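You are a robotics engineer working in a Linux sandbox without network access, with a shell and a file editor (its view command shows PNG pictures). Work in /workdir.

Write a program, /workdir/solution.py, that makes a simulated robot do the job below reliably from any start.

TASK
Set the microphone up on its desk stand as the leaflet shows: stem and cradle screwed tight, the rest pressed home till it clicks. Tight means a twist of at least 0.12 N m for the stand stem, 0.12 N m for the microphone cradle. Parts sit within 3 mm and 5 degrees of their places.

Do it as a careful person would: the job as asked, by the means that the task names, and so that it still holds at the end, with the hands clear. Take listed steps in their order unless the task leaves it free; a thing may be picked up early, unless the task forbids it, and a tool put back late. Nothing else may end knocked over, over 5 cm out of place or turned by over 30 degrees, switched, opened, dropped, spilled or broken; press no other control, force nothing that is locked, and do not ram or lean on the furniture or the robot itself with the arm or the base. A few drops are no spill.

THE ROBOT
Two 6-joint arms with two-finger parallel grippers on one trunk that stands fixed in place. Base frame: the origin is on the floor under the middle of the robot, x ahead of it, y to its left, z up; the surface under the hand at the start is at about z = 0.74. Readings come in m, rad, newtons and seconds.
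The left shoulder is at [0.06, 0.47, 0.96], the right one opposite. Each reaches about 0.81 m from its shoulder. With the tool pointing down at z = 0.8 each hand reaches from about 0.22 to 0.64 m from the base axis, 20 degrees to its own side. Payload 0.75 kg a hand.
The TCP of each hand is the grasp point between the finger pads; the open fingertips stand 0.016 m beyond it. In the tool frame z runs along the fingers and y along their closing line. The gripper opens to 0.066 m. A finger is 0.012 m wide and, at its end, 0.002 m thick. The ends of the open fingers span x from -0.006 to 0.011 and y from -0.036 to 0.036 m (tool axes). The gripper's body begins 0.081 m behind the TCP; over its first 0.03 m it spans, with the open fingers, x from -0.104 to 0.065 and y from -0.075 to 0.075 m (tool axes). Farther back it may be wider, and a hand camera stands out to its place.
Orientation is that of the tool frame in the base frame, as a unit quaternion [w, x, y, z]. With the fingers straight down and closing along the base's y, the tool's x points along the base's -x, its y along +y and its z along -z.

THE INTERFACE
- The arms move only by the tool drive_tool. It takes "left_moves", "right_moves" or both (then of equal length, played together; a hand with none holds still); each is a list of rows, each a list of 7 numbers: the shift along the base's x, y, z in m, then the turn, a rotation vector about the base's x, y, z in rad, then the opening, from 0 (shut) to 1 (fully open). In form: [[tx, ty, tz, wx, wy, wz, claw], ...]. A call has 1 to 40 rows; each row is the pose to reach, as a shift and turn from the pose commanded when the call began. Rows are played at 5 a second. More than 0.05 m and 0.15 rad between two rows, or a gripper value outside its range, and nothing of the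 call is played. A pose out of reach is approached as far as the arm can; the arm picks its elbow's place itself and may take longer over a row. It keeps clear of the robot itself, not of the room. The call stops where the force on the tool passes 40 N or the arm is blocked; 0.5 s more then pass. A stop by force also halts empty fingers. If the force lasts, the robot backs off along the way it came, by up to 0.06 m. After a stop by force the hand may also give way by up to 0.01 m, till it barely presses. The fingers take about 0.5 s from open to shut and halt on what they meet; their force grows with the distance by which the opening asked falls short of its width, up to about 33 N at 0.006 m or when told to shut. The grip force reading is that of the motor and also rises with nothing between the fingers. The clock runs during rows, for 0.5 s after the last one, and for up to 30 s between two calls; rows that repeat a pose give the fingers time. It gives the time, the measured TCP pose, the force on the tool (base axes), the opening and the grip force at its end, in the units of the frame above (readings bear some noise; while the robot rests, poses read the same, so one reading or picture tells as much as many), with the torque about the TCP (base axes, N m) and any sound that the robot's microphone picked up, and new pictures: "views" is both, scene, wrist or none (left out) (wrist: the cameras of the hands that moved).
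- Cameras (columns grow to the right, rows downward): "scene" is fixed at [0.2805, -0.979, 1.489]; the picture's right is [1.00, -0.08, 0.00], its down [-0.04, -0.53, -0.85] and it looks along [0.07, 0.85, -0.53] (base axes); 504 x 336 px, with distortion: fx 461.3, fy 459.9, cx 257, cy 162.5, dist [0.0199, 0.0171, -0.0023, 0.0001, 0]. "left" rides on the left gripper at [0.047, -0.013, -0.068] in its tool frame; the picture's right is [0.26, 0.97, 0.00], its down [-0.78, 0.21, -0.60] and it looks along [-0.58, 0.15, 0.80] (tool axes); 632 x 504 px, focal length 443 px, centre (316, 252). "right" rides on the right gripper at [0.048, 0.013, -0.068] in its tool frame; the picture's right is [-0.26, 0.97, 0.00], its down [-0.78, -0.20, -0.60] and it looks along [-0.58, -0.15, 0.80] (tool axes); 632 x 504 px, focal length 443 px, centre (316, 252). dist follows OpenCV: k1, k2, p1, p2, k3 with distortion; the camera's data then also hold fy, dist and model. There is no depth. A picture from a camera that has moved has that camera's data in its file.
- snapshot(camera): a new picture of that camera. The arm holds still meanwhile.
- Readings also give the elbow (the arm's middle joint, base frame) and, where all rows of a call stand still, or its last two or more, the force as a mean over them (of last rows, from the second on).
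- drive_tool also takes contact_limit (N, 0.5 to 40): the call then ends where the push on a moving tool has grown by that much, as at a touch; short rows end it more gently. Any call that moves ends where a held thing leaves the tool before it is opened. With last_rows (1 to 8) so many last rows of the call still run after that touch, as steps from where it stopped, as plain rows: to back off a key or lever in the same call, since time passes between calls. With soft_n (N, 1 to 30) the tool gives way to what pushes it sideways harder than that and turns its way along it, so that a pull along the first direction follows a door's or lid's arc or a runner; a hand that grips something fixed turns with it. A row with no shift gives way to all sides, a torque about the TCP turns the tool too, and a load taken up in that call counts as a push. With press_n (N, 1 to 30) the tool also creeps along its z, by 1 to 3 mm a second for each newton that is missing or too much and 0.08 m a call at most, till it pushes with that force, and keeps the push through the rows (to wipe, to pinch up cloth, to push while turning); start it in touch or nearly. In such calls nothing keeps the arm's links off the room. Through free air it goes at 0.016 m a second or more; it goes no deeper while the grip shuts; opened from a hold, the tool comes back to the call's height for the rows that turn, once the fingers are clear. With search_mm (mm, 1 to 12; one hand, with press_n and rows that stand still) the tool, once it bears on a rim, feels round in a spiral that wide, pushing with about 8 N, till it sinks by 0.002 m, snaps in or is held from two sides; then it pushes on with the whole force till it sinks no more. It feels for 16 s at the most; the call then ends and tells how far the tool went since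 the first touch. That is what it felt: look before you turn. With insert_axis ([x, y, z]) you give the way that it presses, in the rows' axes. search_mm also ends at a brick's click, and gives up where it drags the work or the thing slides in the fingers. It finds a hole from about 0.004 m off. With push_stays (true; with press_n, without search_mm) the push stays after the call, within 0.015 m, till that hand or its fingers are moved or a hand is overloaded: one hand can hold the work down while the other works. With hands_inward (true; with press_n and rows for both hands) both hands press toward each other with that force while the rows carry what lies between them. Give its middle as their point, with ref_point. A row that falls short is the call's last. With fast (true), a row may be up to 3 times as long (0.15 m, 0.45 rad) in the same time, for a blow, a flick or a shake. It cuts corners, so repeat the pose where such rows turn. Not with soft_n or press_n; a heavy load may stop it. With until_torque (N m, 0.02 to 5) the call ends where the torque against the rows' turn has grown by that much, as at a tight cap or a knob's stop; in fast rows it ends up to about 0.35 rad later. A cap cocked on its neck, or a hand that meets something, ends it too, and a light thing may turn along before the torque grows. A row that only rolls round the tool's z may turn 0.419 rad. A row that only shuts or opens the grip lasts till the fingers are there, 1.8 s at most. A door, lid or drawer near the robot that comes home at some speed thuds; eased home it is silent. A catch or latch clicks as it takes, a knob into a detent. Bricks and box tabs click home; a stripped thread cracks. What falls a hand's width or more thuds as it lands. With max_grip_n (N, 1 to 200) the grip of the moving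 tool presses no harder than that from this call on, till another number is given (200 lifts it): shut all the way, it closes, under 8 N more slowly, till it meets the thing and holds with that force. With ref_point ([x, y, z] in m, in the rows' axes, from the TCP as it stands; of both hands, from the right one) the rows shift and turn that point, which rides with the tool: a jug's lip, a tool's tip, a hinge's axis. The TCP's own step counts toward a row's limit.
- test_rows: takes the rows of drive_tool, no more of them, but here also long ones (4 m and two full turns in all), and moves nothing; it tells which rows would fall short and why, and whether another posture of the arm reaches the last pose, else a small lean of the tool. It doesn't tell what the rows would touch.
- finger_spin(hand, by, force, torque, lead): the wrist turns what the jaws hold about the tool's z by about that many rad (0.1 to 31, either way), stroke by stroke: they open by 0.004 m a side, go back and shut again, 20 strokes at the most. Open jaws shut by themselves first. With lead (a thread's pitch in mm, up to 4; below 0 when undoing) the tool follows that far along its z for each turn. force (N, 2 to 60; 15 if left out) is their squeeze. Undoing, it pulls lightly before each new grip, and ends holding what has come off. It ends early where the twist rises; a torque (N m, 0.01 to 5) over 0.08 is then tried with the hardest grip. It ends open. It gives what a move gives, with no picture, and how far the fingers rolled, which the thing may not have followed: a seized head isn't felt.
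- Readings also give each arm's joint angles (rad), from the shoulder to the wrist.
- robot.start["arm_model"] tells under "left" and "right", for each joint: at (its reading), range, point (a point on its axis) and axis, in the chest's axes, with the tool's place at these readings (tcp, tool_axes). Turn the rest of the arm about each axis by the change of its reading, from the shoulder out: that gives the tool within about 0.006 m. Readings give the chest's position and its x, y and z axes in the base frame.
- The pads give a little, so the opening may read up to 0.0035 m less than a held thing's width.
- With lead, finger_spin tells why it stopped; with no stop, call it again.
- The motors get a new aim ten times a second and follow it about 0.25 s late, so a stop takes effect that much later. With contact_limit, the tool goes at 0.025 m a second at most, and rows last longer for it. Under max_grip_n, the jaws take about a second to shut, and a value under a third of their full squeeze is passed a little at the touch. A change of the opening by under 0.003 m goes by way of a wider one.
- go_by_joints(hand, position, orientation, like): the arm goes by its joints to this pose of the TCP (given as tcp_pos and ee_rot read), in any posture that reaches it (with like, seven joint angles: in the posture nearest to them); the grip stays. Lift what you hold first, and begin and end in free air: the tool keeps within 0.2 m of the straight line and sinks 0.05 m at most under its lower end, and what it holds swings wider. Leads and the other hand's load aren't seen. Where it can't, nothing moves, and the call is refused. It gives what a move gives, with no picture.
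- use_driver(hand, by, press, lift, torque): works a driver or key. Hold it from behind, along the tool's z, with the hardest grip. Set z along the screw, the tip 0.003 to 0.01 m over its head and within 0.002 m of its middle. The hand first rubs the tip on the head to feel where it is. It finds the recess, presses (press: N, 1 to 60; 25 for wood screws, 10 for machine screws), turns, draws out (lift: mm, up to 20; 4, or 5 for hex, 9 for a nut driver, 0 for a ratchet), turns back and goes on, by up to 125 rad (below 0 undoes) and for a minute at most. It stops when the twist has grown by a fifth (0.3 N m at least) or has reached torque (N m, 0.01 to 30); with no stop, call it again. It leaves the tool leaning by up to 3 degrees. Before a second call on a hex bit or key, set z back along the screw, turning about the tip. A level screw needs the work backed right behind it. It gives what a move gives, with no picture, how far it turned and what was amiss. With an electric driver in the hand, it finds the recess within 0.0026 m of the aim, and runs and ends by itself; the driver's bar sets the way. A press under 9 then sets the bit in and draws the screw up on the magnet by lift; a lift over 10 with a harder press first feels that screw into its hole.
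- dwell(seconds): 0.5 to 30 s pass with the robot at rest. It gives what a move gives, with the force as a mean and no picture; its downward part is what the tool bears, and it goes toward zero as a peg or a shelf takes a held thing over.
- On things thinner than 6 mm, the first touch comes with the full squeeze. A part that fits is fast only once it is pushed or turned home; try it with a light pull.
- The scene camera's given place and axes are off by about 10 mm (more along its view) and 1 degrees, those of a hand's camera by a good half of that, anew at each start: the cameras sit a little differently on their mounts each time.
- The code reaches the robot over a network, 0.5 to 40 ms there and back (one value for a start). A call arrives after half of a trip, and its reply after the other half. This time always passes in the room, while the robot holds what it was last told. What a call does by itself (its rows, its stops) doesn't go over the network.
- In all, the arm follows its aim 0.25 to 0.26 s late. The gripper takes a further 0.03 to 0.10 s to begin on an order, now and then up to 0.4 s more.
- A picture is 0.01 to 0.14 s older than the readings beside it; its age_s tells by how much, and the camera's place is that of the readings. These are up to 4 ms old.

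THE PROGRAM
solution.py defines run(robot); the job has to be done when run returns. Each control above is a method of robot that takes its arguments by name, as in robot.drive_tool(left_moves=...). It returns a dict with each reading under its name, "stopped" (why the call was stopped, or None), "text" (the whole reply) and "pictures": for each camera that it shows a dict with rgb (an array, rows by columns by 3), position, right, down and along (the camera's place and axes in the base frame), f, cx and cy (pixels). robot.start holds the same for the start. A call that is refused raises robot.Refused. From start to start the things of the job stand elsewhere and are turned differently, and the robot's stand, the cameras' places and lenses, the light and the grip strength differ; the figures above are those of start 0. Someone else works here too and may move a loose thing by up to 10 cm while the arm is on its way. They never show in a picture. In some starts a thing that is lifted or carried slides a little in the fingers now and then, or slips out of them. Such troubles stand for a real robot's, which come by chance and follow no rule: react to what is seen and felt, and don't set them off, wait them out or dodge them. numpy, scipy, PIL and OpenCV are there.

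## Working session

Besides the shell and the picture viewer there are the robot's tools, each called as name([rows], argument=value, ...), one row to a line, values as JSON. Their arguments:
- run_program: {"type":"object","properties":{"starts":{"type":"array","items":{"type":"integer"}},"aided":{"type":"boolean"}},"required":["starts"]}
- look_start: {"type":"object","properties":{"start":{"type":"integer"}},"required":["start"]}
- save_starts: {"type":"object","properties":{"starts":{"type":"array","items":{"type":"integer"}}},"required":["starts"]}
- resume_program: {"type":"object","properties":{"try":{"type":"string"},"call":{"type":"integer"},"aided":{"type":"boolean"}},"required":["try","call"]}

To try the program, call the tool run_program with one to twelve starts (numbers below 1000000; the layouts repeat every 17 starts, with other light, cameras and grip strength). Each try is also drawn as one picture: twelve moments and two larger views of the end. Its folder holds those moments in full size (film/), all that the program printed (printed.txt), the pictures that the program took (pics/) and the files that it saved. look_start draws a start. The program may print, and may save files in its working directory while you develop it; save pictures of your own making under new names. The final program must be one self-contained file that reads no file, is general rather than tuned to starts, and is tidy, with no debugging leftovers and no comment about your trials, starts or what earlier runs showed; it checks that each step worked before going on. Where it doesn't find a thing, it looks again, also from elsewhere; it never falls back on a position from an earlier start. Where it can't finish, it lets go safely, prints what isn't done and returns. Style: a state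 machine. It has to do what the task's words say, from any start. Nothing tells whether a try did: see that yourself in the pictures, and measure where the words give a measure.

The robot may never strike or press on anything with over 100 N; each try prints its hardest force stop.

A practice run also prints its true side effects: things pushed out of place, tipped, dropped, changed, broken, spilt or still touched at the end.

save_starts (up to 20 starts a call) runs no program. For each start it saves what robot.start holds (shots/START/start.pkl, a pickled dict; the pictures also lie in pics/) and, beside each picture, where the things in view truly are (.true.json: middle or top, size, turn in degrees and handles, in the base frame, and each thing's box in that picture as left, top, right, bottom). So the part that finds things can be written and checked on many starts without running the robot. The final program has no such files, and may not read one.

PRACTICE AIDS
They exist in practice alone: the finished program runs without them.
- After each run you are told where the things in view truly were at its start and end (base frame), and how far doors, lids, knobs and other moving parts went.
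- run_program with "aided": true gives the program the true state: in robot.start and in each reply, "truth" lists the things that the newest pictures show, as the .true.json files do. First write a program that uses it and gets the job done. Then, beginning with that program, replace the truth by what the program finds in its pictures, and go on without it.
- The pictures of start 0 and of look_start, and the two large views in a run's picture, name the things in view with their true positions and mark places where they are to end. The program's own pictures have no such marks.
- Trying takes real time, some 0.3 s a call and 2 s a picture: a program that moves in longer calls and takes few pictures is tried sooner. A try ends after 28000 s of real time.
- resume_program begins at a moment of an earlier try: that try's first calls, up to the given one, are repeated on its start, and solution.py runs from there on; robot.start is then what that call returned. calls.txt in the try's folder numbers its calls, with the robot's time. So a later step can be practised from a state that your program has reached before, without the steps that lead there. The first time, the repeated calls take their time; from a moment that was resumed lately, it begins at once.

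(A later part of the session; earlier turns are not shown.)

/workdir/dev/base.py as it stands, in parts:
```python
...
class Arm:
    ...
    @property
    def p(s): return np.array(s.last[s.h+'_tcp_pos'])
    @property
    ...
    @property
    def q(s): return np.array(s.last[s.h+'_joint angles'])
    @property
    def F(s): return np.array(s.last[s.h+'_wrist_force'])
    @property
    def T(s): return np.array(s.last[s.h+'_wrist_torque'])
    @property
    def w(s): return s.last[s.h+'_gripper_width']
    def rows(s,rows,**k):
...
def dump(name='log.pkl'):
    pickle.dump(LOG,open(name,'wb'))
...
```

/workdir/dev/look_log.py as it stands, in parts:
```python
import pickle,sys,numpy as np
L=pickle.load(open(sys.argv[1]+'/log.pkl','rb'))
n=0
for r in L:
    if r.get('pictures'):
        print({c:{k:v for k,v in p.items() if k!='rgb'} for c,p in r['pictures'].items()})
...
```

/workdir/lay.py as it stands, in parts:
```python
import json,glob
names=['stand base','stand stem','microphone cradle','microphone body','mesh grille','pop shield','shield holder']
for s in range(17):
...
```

View /workdir/m1.png

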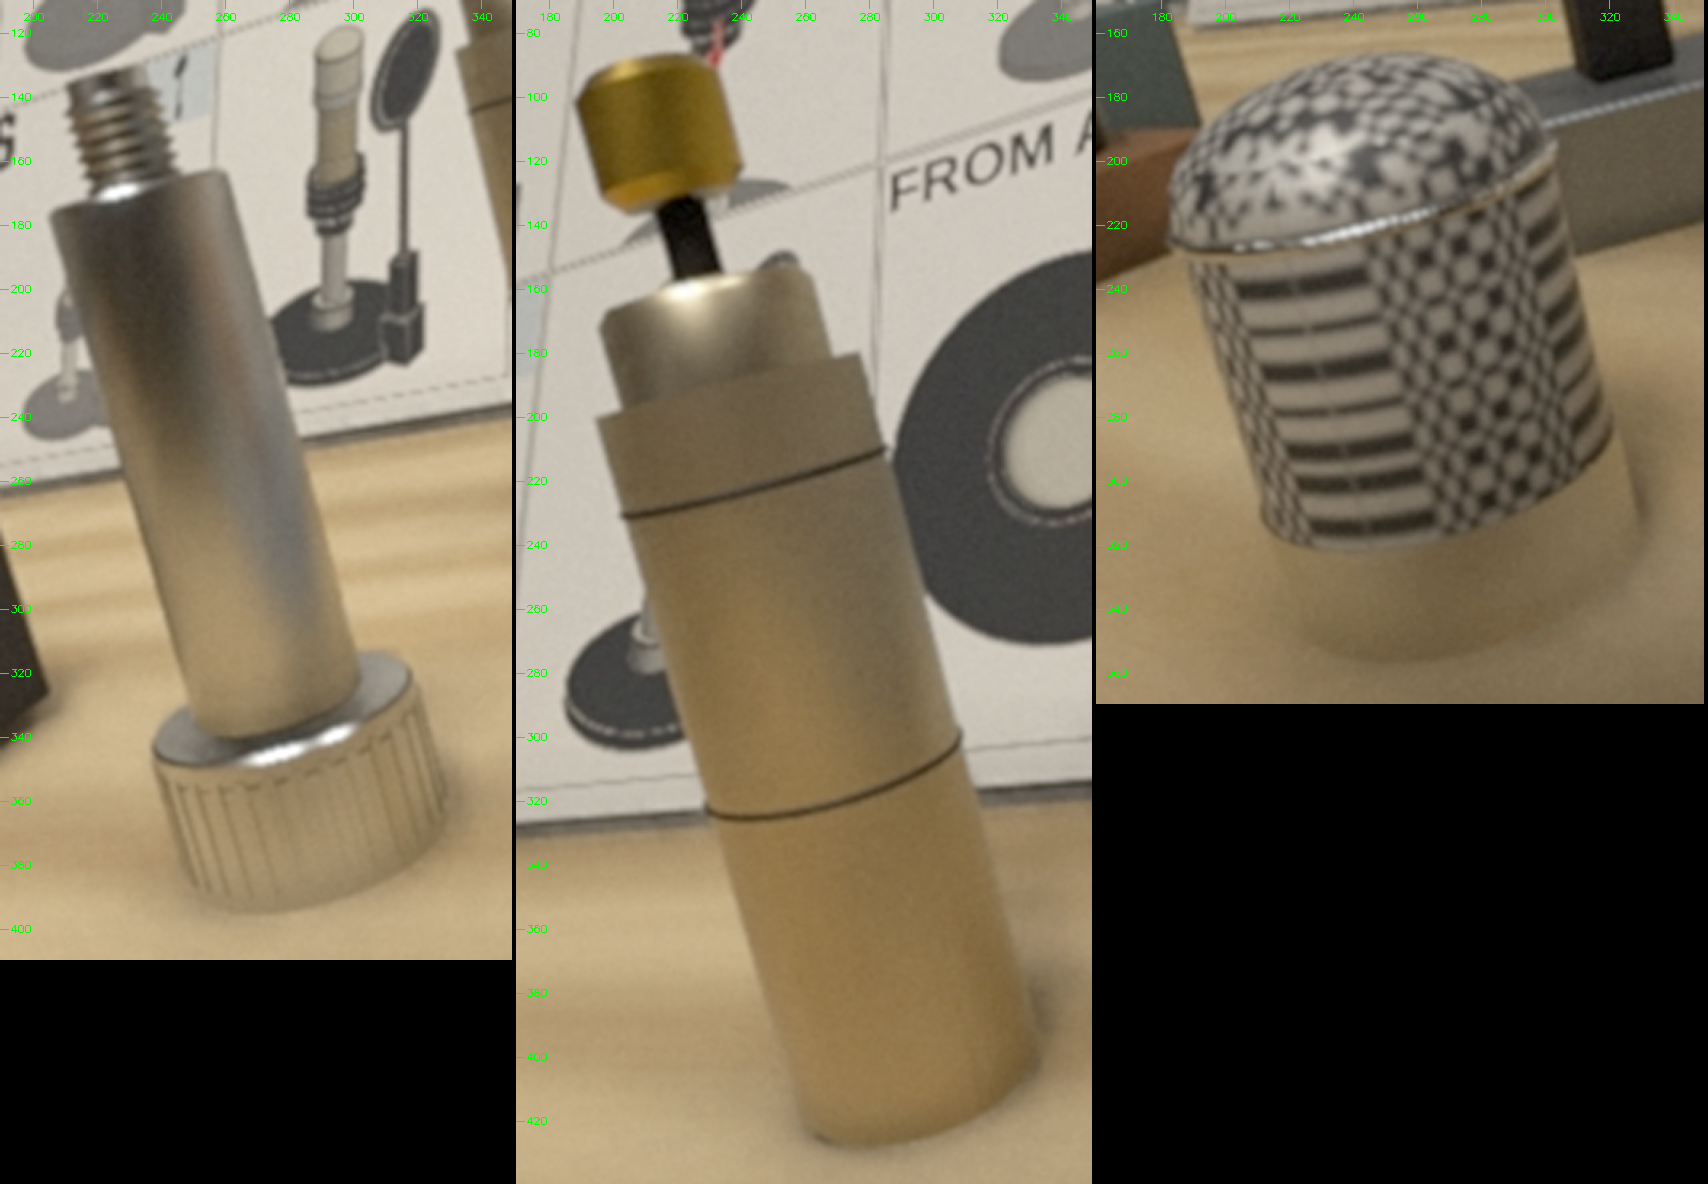

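View /workdir/m2.png

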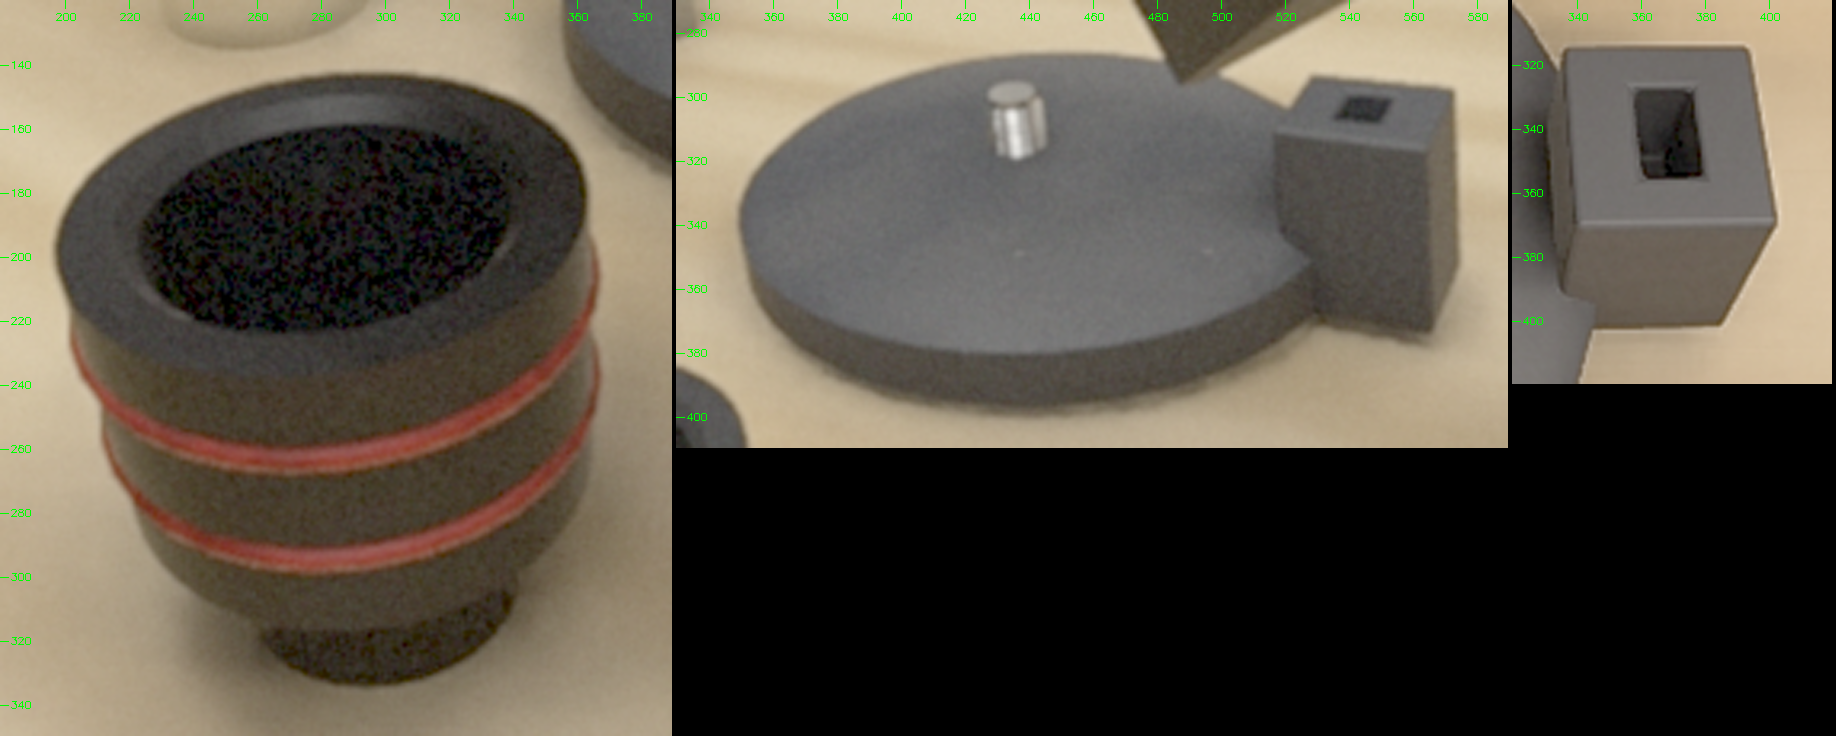

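```bash
cd /workdir; cat > dev/vis.py <<'E'
import numpy as np, cv2, pickle, json, glob
from scipy.spatial.transform import Rotation as Ro
from scipy.optimize import least_squares
np.set_printoptions(precision=4, suppress=True, linewidth=170)
def rv(v): return cv2.Rodrigues(np.asarray(v,float))[0]
def logR(R): return Ro.from_matrix(R).as_rotvec()
def q2R(q): return Ro.from_quat([q[1],q[2],q[3],q[0]]).as_matrix()
def T_(R=np.eye(3),p=(0,0,0)):
    T=np.eye(4);T[:3,:3]=R;T[:3,3]=p;return T
def inv(T): return T_(T[:3,:3].T,-T[:3,:3].T@T[:3,3])
def tw(x): return T_(rv(x[3:6]),x[:3])
def ap(T,X): return X@T[:3,:3].T+T[:3,3]
def camT(p):
    R=np.stack([p['right'],p['down'],p['along']],1);u,_,v=np.linalg.svd(R);return T_(u@v,p['position'])
F=443.3;C=np.array([315.5,251.5])
def proj(X): return F*X[...,:2]/X[...,2:]+C
D0=dict(st_fr=14,st_fh=14,st_r=9,st_h=71,st_tr=4.6,st_top=81,
 bo_r=14.5,bo_h=86,bo_nr=11.5,bo_nh=97,bo_pr=2.7,bo_cr=7.5,bo_c0=108,bo_c1=117.5,bo_r1=42,bo_r2=76,bo_tr=6,bo_top=119,
 gr_r=17.5,gr_c=10,gr_h=40,gr_top=52,
 cr_r=21,cr_top=46,cr_b=14,cr_fr=12,cr_ir=15,cr_r1=25,cr_r2=37,cr_rr=21.7,
 ba_r=55,ba_h=10,ba_c=16,ba_sr=4.6,ba_st=26,so_0=51,so_1=71,so_w=12,so_h=36,ho_a=3.7,ho_b=6.2,ho_c=61,
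 hd_w=24,hd_h=24,sh_a=7,sh_b=8,sh_0=24.5,sh_1=64,sh_r=3.5,sh_R=42,sh_z=209,sh_t=4)
class Shape:
    def __init__(s): s.rings=[];s.limbs=[];s.lines=[];s.cyl=[];s.box=[]
    def cylinder(s,r,z0,z1,rings=(1,1),limb=1,kind=0):
        s.cyl.append((r,z0,z1))
        if limb:s.limbs.append((r,z0,r,z1))
        if rings[0]:s.rings.append((r,z0,0))
        if rings[1]:s.rings.append((r,z1,0))
    def cuboid(s,lo,hi,bottom=True):
        s.box.append((np.array(lo,float),np.array(hi,float)))
        c=[lo,hi]
        for ax in range(3):
            for i in (0,1):
                for j in (0,1):
                    a=np.zeros(3);b=np.zeros(3);o=[k for k in range(3) if k!=ax]
                    a[ax]=lo[ax];b[ax]=hi[ax];a[o[0]]=b[o[0]]=c[i][o[0]];a[o[1]]=b[o[1]]=c[j][o[1]]
                    if bottom or max(a[2],b[2])>lo[2]: s.lines.append((a,b))
    def samples(s,eye,N=None,step=2.5):
        "eye in mm; returns X,tangent,kind,(counts)"
        X=[];T=[];K=[];cnt=[];it=iter(N) if N else None
        def num(n):
            n=next(it) if it else max(2,int(n));cnt.append(n);return n
        for r,z,k in s.rings:
            n=num(2*np.pi*r/step);a=np.arange(n)*2*np.pi/n
            X.append(np.c_[r*np.cos(a),r*np.sin(a),z+0*a]);T.append(np.c_[-np.sin(a),np.cos(a),0*a]);K+=[k]*n
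        L=list(s.lines);d=np.hypot(eye[0],eye[1]);a0=np.arctan2(eye[1],eye[0])
        for r0,z0,r1,z1 in s.limbs:
            m=(r1-r0)/(z1-z0);c=np.clip((r0+m*(eye[2]-z0))/d,-1,1)
            for sg in(-1,1):
                a=a0+sg*np.arccos(c);e=np.array([np.cos(a),np.sin(a),0])
                L.append((r0*e+[0,0,z0],r1*e+[0,0,z1]))
        for a,b in L:
            l=np.linalg.norm(b-a);n=num(l/step);t=(np.arange(n)+.5)/n
            X.append(a+t[:,None]*(b-a));T.append(np.tile((b-a)/l,(n,1)));K+=[0]*n
        return np.vstack(X),np.vstack(T),np.array(K),cnt
    def hidden(s,eye,X,eps=.35):
        D=X-eye;h=np.zeros(len(X),bool)
        with np.errstate(all='ignore'):
            for r,z0,z1 in s.cyl:
                a=(D[:,:2]**2).sum(1);b=D[:,:2]@eye[:2];c=eye[:2]@eye[:2]-(r-eps)**2;q=np.sqrt(b*b-a*c)
                ta=(z0+eps-eye[2])/D[:,2];tb=(z1-eps-eye[2])/D[:,2]
                t0=np.maximum((-b-q)/a,np.minimum(ta,tb));t1=np.minimum((-b+q)/a,np.maximum(ta,tb))
                h|=(t0<t1)&(t0<1)&(t1>0)
            for lo,hi in s.box:
                ta=(lo+eps-eye)/D;tb=(hi-eps-eye)/D
                t0=np.minimum(ta,tb).max(1);t1=np.maximum(ta,tb).min(1)
                h|=(t0<t1)&(t0<1)&(t1>0)
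        return h
def shapes(d):
    g=type('d',(),d);S={}
    s=S['stem']=Shape();s.cylinder(g.st_fr,0,g.st_fh);s.cylinder(g.st_r,g.st_fh,g.st_h);s.cylinder(g.st_tr,g.st_h,g.st_top,(0,1))
    s=S['body']=Shape();s.cylinder(g.bo_r,0,g.bo_h);s.cylinder(g.bo_nr,g.bo_h,g.bo_nh,(0,1));s.cylinder(g.bo_pr,g.bo_nh,g.bo_c0,(0,0));s.cylinder(g.bo_cr,g.bo_c0,g.bo_c1,(1,0))
    s.cylinder(g.bo_tr,g.bo_c1,g.bo_top,(0,1),0)
    s.rings+=[(g.bo_r+.2,g.bo_r1,1),(g.bo_r+.2,g.bo_r2,1)]
    s=S['grille']=Shape();s.cylinder(g.gr_r,0,g.gr_h,(1,0));s.rings+=[(g.gr_r,g.gr_c,0)]
    a=np.radians([0,20,40,60,80]);r=g.gr_r*np.cos(a);z=g.gr_h+(g.gr_top-g.gr_h)*np.sin(a)
    for i in range(4): s.cyl.append((r[i+1],z[i],z[i+1]))
    s.dome=(g.gr_r,g.gr_h,g.gr_top-g.gr_h)
    s=S['cradle']=Shape();s.cylinder(g.cr_r,g.cr_b,g.cr_top);s.cylinder(g.cr_fr,0,g.cr_b,(1,0));s.rings+=[(g.cr_ir,g.cr_top,0),(g.cr_rr,g.cr_r1,2),(g.cr_rr,g.cr_r2,2)]
    s=S['base']=Shape();s.cylinder(g.ba_r,0,g.ba_h);s.cylinder(g.ba_sr,g.ba_c,g.ba_st);s.cuboid([g.so_0,-g.so_w,0],[g.so_1,g.so_w,g.so_h])
    c=[np.array([g.ho_c+i*g.ho_a,j*g.ho_b,g.so_h]) for i,j in((1,1),(1,-1),(-1,-1),(-1,1))];s.lines+=[(c[i],c[i-1]) for i in range(4)]
    s=S['holder']=Shape();s.cuboid([-g.hd_w,-g.hd_w,0],[g.hd_w,g.hd_w,g.hd_h])
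    s=S['shield']=Shape();s.cuboid([-g.sh_a,-g.sh_b,g.sh_0],[g.sh_a,g.sh_b,g.sh_1]);s.cylinder(g.sh_r,g.sh_1,g.sh_z-g.sh_R,(0,0));s.hoop=(g.sh_R-g.sh_t,g.sh_t,g.sh_z)
    return S
def samples(s,eye,N=None,step=2.5):
    X,T,K,cnt=s.samples(eye,N,step)
    if hasattr(s,'dome'):
        r,z,h=s.dome;sc=np.array([r,r,h]);e=(eye-[0,0,z])/sc;d=np.linalg.norm(e);e=e/d
        u=np.cross([0,0,1],e);u/=np.linalg.norm(u);v=np.cross(e,u);a=np.linspace(.15,np.pi-.15,20)[:,None];k=np.sqrt(1-1/d**2)
        P=(e/d+k*(u*np.cos(a)+v*np.sin(a)))*sc+[0,0,z];t=(-u*np.sin(a)+v*np.cos(a))*sc
        X=np.vstack([X,P]);T=np.vstack([T,t/np.linalg.norm(t,axis=1)[:,None]]);K=np.r_[K,[0]*20]
    if hasattr(s,'hoop'):
        R,t,z=s.hoop;a=np.arange(60)*2*np.pi/60;rad=np.c_[0*a,np.cos(a),np.sin(a)];tan=np.c_[0*a,-np.sin(a),np.cos(a)];P=R*rad+[0,0,z]
        n=np.cross(tan,P-eye);n/=np.linalg.norm(n,axis=1)[:,None];n*=np.sign((n*rad).sum(1))[:,None]
        X=np.vstack([X,P+t*n]);T=np.vstack([T,tan]);K=np.r_[K,[0]*60]
    return X,T,K,cnt
NAMES={'stand stem':'stem','microphone body':'body','mesh grille':'grille','microphone cradle':'cradle','stand base':'base','shield holder':'holder','pop shield':'shield'}
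def true_poses(things):
    P={}
    for t in things:
        n=NAMES.get(t['name'])
        if not n: continue
        R=rv([0,0,np.radians(t['yaw'])]);p=np.array([*t['centre'][:2],0.74])
        if n=='base': p-=R@[0.008,0,0]
        P[n]=T_(R,p)
    return P
def finger_mask(rgb):
    g=cv2.GaussianBlur(rgb,(0,0),2).max(2)
    return None
def profiles(img,u,n,L):
    t=np.c_[-n[:,1],n[:,0]];s=np.arange(-L-2,L+3)
    P=0
    for o in(-1.5,0,1.5):
        m=(u[:,None]+s[None,:,None]*n[:,None]+o*t[:,None]).astype(np.float32)
        P=P+cv2.remap(img,m[...,0],m[...,1],cv2.INTER_LINEAR,borderMode=cv2.BORDER_REPLICATE)
    return P/3
def edges(img,u,n,K,L):
    P=profiles(img,u,n,L);Y=P.mean(2)
    g=np.linalg.norm(P[:,3:-1]-P[:,1:-3],axis=2)/1.73
    dark=np.minimum(Y[:,4:],Y[:,:-4])-Y[:,2:-2]
    red=P[...,0]-P[...,1];red=cv2.GaussianBlur(red,(7,1),1.5)[:,2:-2]*.5
    g=np.where(K[:,None]==1,dark,np.where(K[:,None]==2,red,g))
    c=g/(Y[:,2:-2]+30)
    pk=np.zeros_like(g,bool);pk[:,1:-1]=(g[:,1:-1]>=g[:,:-2])&(g[:,1:-1]>g[:,2:])&(g[:,1:-1]>2.5)
    s=np.arange(-L,L+1);sc=pk*c/(c+.08)*np.exp(-.5*(s/(.7*L))**2)
    i=sc.argmax(1);r=np.arange(len(u));ok=sc[r,i]>0;i=np.clip(i,1,2*L-1)
    a,b,e=g[r,i-1],g[r,i],g[r,i+1]
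    return s[i]+np.clip(.5*(a-e)/np.minimum(a-2*b+e,-1e-6),-.5,.5),ok*np.maximum(c[r,i],0)/(np.maximum(c[r,i],0)+.08)
def visible(S,poses,cam,name,mask,step=2.5):
    To=inv(cam)@poses[name];eye=inv(To)[:3,3]*1e3
    X,T,K,cnt=samples(S[name],eye,None,step);Xc=ap(To,X*1e-3);ok=Xc[:,2]>.03
    u=proj(Xc);t=proj(ap(To,(X+T)*1e-3))-u;l=np.linalg.norm(t,axis=1);n=np.c_[-t[:,1],t[:,0]]/(l[:,None]+1e-9)
    ok&=(u>4).all(1)&(u<[627,499]).all(1)&(l*Xc[:,2]/F>.25e-3)
    for m in poses:
        A=inv(poses[m]);ok&=~S[m].hidden(ap(A,cam[:3,3])*1e3,ap(A@poses[name],X*1e-3)*1e3)
    ui=np.clip(np.nan_to_num(u),0,[631,503]).astype(int);ok&=~mask[ui[:,1],ui[:,0]]
    return X,u,n,K,ok,cnt
def fingers_from(rgbs):
    m=np.max([cv2.GaussianBlur(r,(0,0),2).max(2) for r in rgbs],0)<75
    return cv2.dilate(m.astype(np.uint8),np.ones((9,9),np.uint8))>0
def draw(rgb,S,poses,cam,mask,col=(0,255,0),sc=1,im=None):
    if im is None: im=cv2.resize((255*(rgb[...,::-1]/255.)**.7).astype(np.uint8),None,fx=sc,fy=sc,interpolation=cv2.INTER_CUBIC)
    for nme in poses:
        X,u,n,K,ok,_=visible(S,poses,cam,nme,mask,1.5)
        for p in ((u[ok]+.5)*sc).astype(int): im[p[1],p[0]]=col
    return im
def load(run):
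    V=[]
    for r in pickle.load(open(run+'/log.pkl','rb')):
        for c,p in (r.get('pictures') or {}).items():
            if c=='scene': continue
            st=r.get('_last',r)
            V.append(dict(hand=c,rgb=p['rgb'],cam=camT(p),q=np.array(st[c+'_joint angles']),tool=T_(q2R(st[c+'_ee_rot']),st[c+'_tcp_pos']),w=st[c+'_gripper_width'],truth=r.get('truth'),F=st[c+'_wrist_force'],Tq=st[c+'_wrist_torque']))
    return V
def tile(ims,cols,out):
    h,w=ims[0].shape[:2];ims=ims+[0*ims[0]]*(-len(ims)%cols)
    cv2.imwrite(out,np.vstack([np.hstack(ims[i:i+cols]) for i in range(0,len(ims),cols)]))
E
cat > dev/t1.py <<'E'
from vis import *
V=load('../runs/004_start4');S=shapes(D0)
th=sum([v['truth'] for v in V],[]);P=true_poses(th)
M={h:fingers_from([v['rgb'] for v in V if v['hand']==h]) for h in('left','right')}
ims=[draw(v['rgb'],S,P,v['cam'],M[v['hand']])[::-1,::-1] for v in V]
tile([ims[i] for i in(0,2,5,6,7,8,10,12,13)],3,'../m1.png')
E
cd dev; python3 t1.py
```

```text
(no output)
```

View /workdir/m1.png

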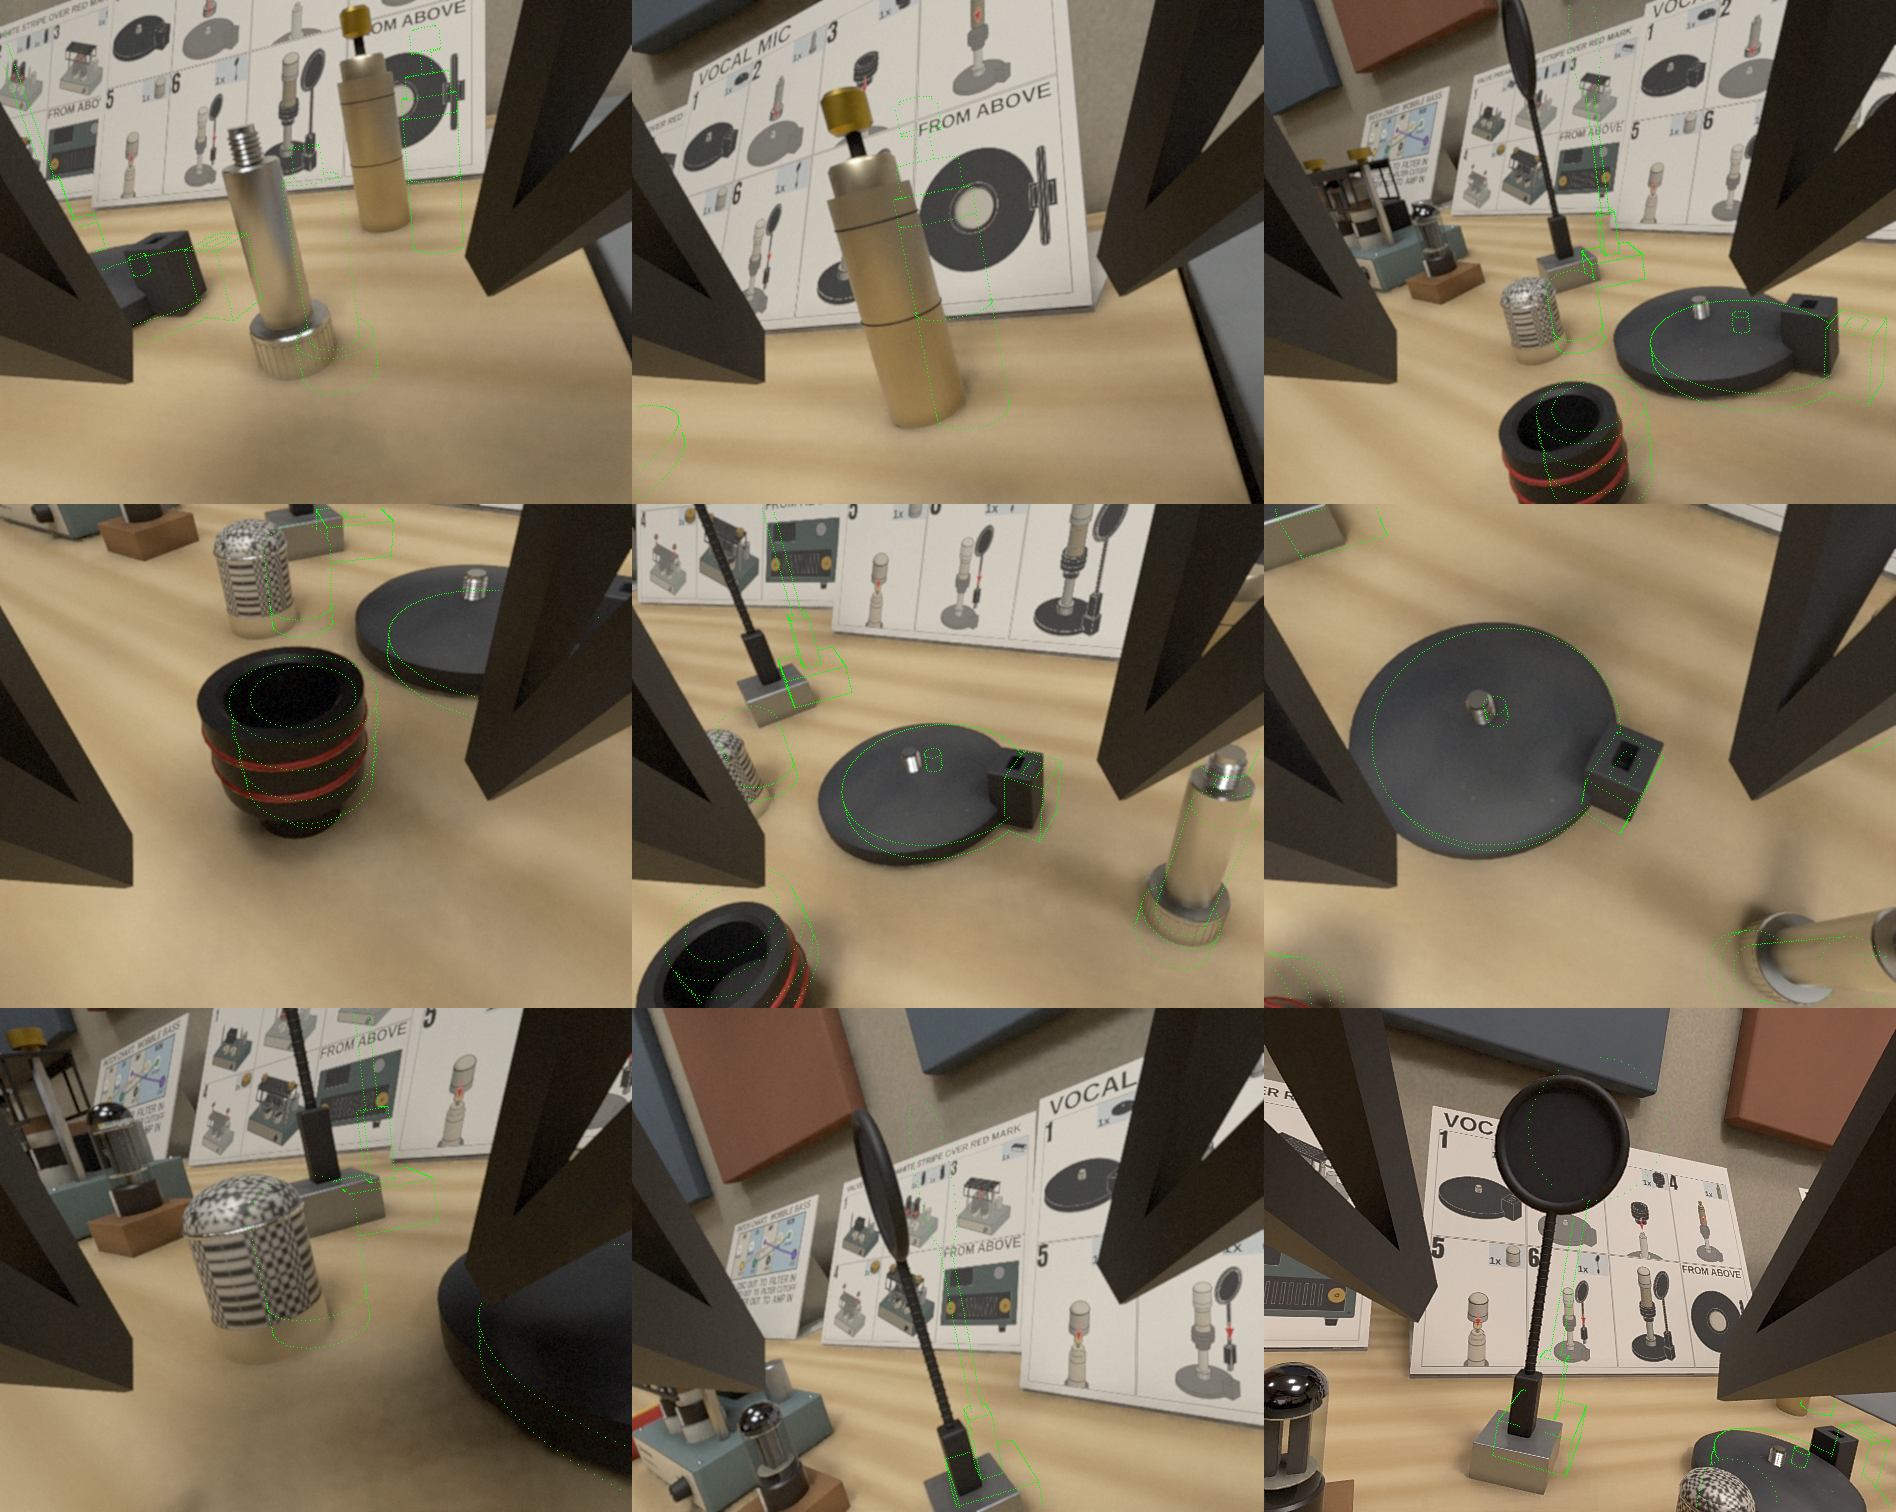

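```bash
cd /workdir; cat >> dev/vis.py <<'E'
def response(rgb,tol):
    im=cv2.GaussianBlur(rgb.astype(np.float32),(0,0),1.0)
    gx=cv2.Sobel(im,-1,1,0)/4;gy=cv2.Sobel(im,-1,0,1)/4
    a,b,c=[(x).mean(2) for x in(gx*gx,gx*gy,gy*gy)]
    a,b,c=[cv2.GaussianBlur(x,(0,0),1.0) for x in(a,b,c)]
    m=np.sqrt(np.hypot(a-c,2*b));ang=np.arctan2(2*b,a-c);cn=np.maximum(m-2,0)/(im.mean(2)+30);s=cn/(cn+.08)
    out=[]
    for k in range(12):
        r=(s*np.maximum(0,np.cos(ang-k*np.pi/6))**3).astype(np.float32)
        if tol>1:
            r=cv2.GaussianBlur(cv2.dilate(r,cv2.getStructuringElement(cv2.MORPH_ELLIPSE,(2*tol-1,)*2)),(0,0),tol*.5)
        out.append(r-.6*cv2.blur(r,(41,41)))
    return np.array(out)
def obin(n): return np.round(np.arctan2(n[:,1],n[:,0])*12/np.pi).astype(int)%12
def coarse(rgb,S,P,cam,mask,sig=(.007,.007,.007,.05,.05,.04),seed=0):
    rng=np.random.default_rng(seed);Xs=[];B=[]
    for nme in P:
        X,u,n,K,ok,_=visible(S,P,cam,nme,mask&False,4);Xs.append(ap(inv(cam)@P[nme],X[ok]*1e-3));B.append(obin(n[ok]))
    X=np.vstack(Xs);B=np.concatenate(B)
    if len(X)<20: return cam
    sig=np.array(sig);pop=rng.normal(size=(4000,6))*sig
    for tol,sg in((8,.25),(8,.15),(5,.12),(5,.08),(3,.05),(3,.03),(2,.02)):
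        R=response(rgb,tol)*~mask
        Rm=Ro.from_rotvec(pop[:,3:]).as_matrix();u=proj(np.einsum('nij,kj->nki',Rm,X)+pop[:,None,:3])
        ui=np.round(u).astype(int);ins=(ui>=0).all(2)&(ui<[632,504]).all(2);ui=np.clip(ui,0,[631,503])
        sc=(R[B[None],ui[...,1],ui[...,0]]*ins).mean(1)-.002*((pop/sig)**2).sum(1)
        el=pop[np.argsort(-sc)[:40]];best=el[0]
        i=rng.integers(0,40,(3,1500));nz=rng.normal(size=(1500,6))*sig*sg
        nz[:,:3]*=3;c=X.mean(0);comp=np.cross(c,nz[:,:3])/(c@c);nz[:,3:]-=comp
        pop=np.vstack([el,el[i[0]//2]+nz])
    return cam@inv(tw(best))
def twistJ(Xc,n):
    z=Xc[:,2:];g=F/z*np.c_[n,-(n*Xc[:,:2]).sum(1,keepdims=True)/z]
    return np.c_[g,np.cross(Xc,g)]
def refine(rgb,S,P,cam,mask,cam0=None,Ls=(8,6,4,3,3)):
    img=cv2.GaussianBlur(rgb.astype(np.float32),(0,0),.7);cam0=cam if cam0 is None else cam0
    for L in Ls:
        J=[];d=[];w=[];obs=[]
        for nme in P:
            X,u,n,K,ok,cnt=visible(S,P,cam,nme,mask)
            if ok.sum()<3: continue
            dd,ww=edges(img,u[ok],n[ok],K[ok],L);J.append(twistJ(ap(inv(cam)@P[nme],X[ok]*1e-3),n[ok]));d.append(dd);w.append(ww)
            obs.append((nme,cnt,ok,u[ok]+dd[:,None]*n[ok],n[ok],ww))
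        if not J: return cam,[],np.eye(6)*1e-9,0
        J=np.vstack(J);d=np.concatenate(d);w=np.concatenate(w);x=np.zeros(6)
        e=inv(cam)@cam0;x0=np.r_[e[:3,3],logR(e[:3,:3])];Pi=np.diag(1/np.array([.015]*3+[.08]*3)**2)
        for c in(L*.6,L*.4,L*.3,L*.25,L*.25):
            W=w/(1+((d-J@x)/c)**2)**2*.5;H=J.T@(J*W[:,None]);x=np.linalg.solve(H+Pi,J.T@(W*d)+Pi@x0)
        cam=cam@inv(tw(x))
    return cam,obs,H,float(np.mean(W)*2)
E
cat > dev/t2.py <<'E'
from vis import *
import sys
S=shapes(D0);A=[]
for run in('../runs/004_start4','../runs/003_start13'):
    V=load(run);V=[v for v in V if v['w']>.06]
    th=sum([v['truth'] for v in V],[]);P=true_poses(th)
    M={h:fingers_from([v['rgb'] for v in V if v['hand']==h]) for h in set(v['hand'] for v in V)}
    for v in V:
        v['mask']=M[v['hand']];v['P']=P;best=None
        for seed in range(3):
            c=coarse(v['rgb'],S,P,v['cam'],v['mask'],seed=seed);c,obs,H,q=refine(v['rgb'],S,P,c,v['mask'],v['cam'])
            if best is None or q>best[0]: best=(q,c)
        v['q_']=best[0];v['fit']=best[1];e=inv(v['cam'])@v['fit']
        print(len(A),round(best[0],2),e[:3,3]*1e3,np.degrees(logR(e[:3,:3])));A.append(v)
pickle.dump(A,open('fit0.pkl','wb'))
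ims=[draw(v['rgb'],S,v['P'],v['fit'],v['mask'])[::-1,::-1] for v in A]
tile(ims[:12],4,'../m1.png');tile(ims[12:],4,'../m2.png')
E
cd dev; time python3 t2.py
```

```text
0 0.25 [-0.5718 -4.4729  3.7532] [ 0.2713 -6.4395  4.5975]
1 0.27 [-2.9625 -4.6046  1.7647] [ 0.2692 -6.3448  4.0611]
2 0.34 [-0.2868  6.6686  7.3913] [ 2.7314 -7.3856  4.5408]
3 0.4 [14.7344  0.5579 11.9068] [ -0.2132 -15.113    6.2136]
4 0.31 [ 0.7029  1.0225 14.3164] [-0.229  -3.0838  5.9886]
5 0.25 [-1.1823 -3.8272 10.1833] [-1.1565 -5.837   5.2114]
6 0.21 [ 1.6493 -4.0274 12.6387] [-1.4332 -2.5423  8.3097]
7 0.25 [ 4.278  -5.9153 11.152 ] [-1.3038 -3.6088  6.8505]
8 0.34 [ 1.7936 -7.3699 15.1509] [-1.181  -0.8974  6.4406]
9 0.35 [ 3.1362 -5.5546 11.2417] [-2.2077 -4.6047  5.683 ]
10 0.34 [-0.3523 -4.0618  6.02  ] [-1.5811 -6.1002  5.0573]
11 0.45 [-0.6588 -5.2     6.974 ] [-2.8117 -4.0384  5.9364]
12 0.47 [-5.605  -9.6091  3.9199] [-3.3769 -4.2714  5.3355]
13 0.32 [-2.0402  0.6793 -0.9133] [-1.7147 -3.3604  2.2103]
14 0.4 [-5.5374  3.8252 -3.2621] [-0.0349 -1.4879  2.8447]
15 0.58 [-3.2081  0.5761 -1.9358] [-1.149  -2.236   2.6203]
16 0.39 [-6.4536 14.4056 -4.4614] [ 0.4259 -1.7945 -2.631 ]
17 0 [0. 0. 0.] [0. 0. 0.]
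18 0 [0. 0. 0.] [0. 0. 0.]
19 0.1 [-0.4384 -0.2442 -0.3076] [ 0.1041 -0.1307 -0.0446]
20 0.28 [-3.8828  0.3659 -8.9829] [-2.2497 -2.1857 -2.6494]
21 0.32 [-6.6264  4.3966 -6.9875] [-0.9316 -1.4113 -2.8456]
22 0.31 [-3.2365  0.5848 -7.3867] [-2.5026 -1.6299 -3.5285]
23 0.27 [-4.3705  4.4433 -3.3193] [-1.6863 -1.0834 -3.7   ]
real	1m13.885s
user	1m11.941s
sys	0m2.146s
```

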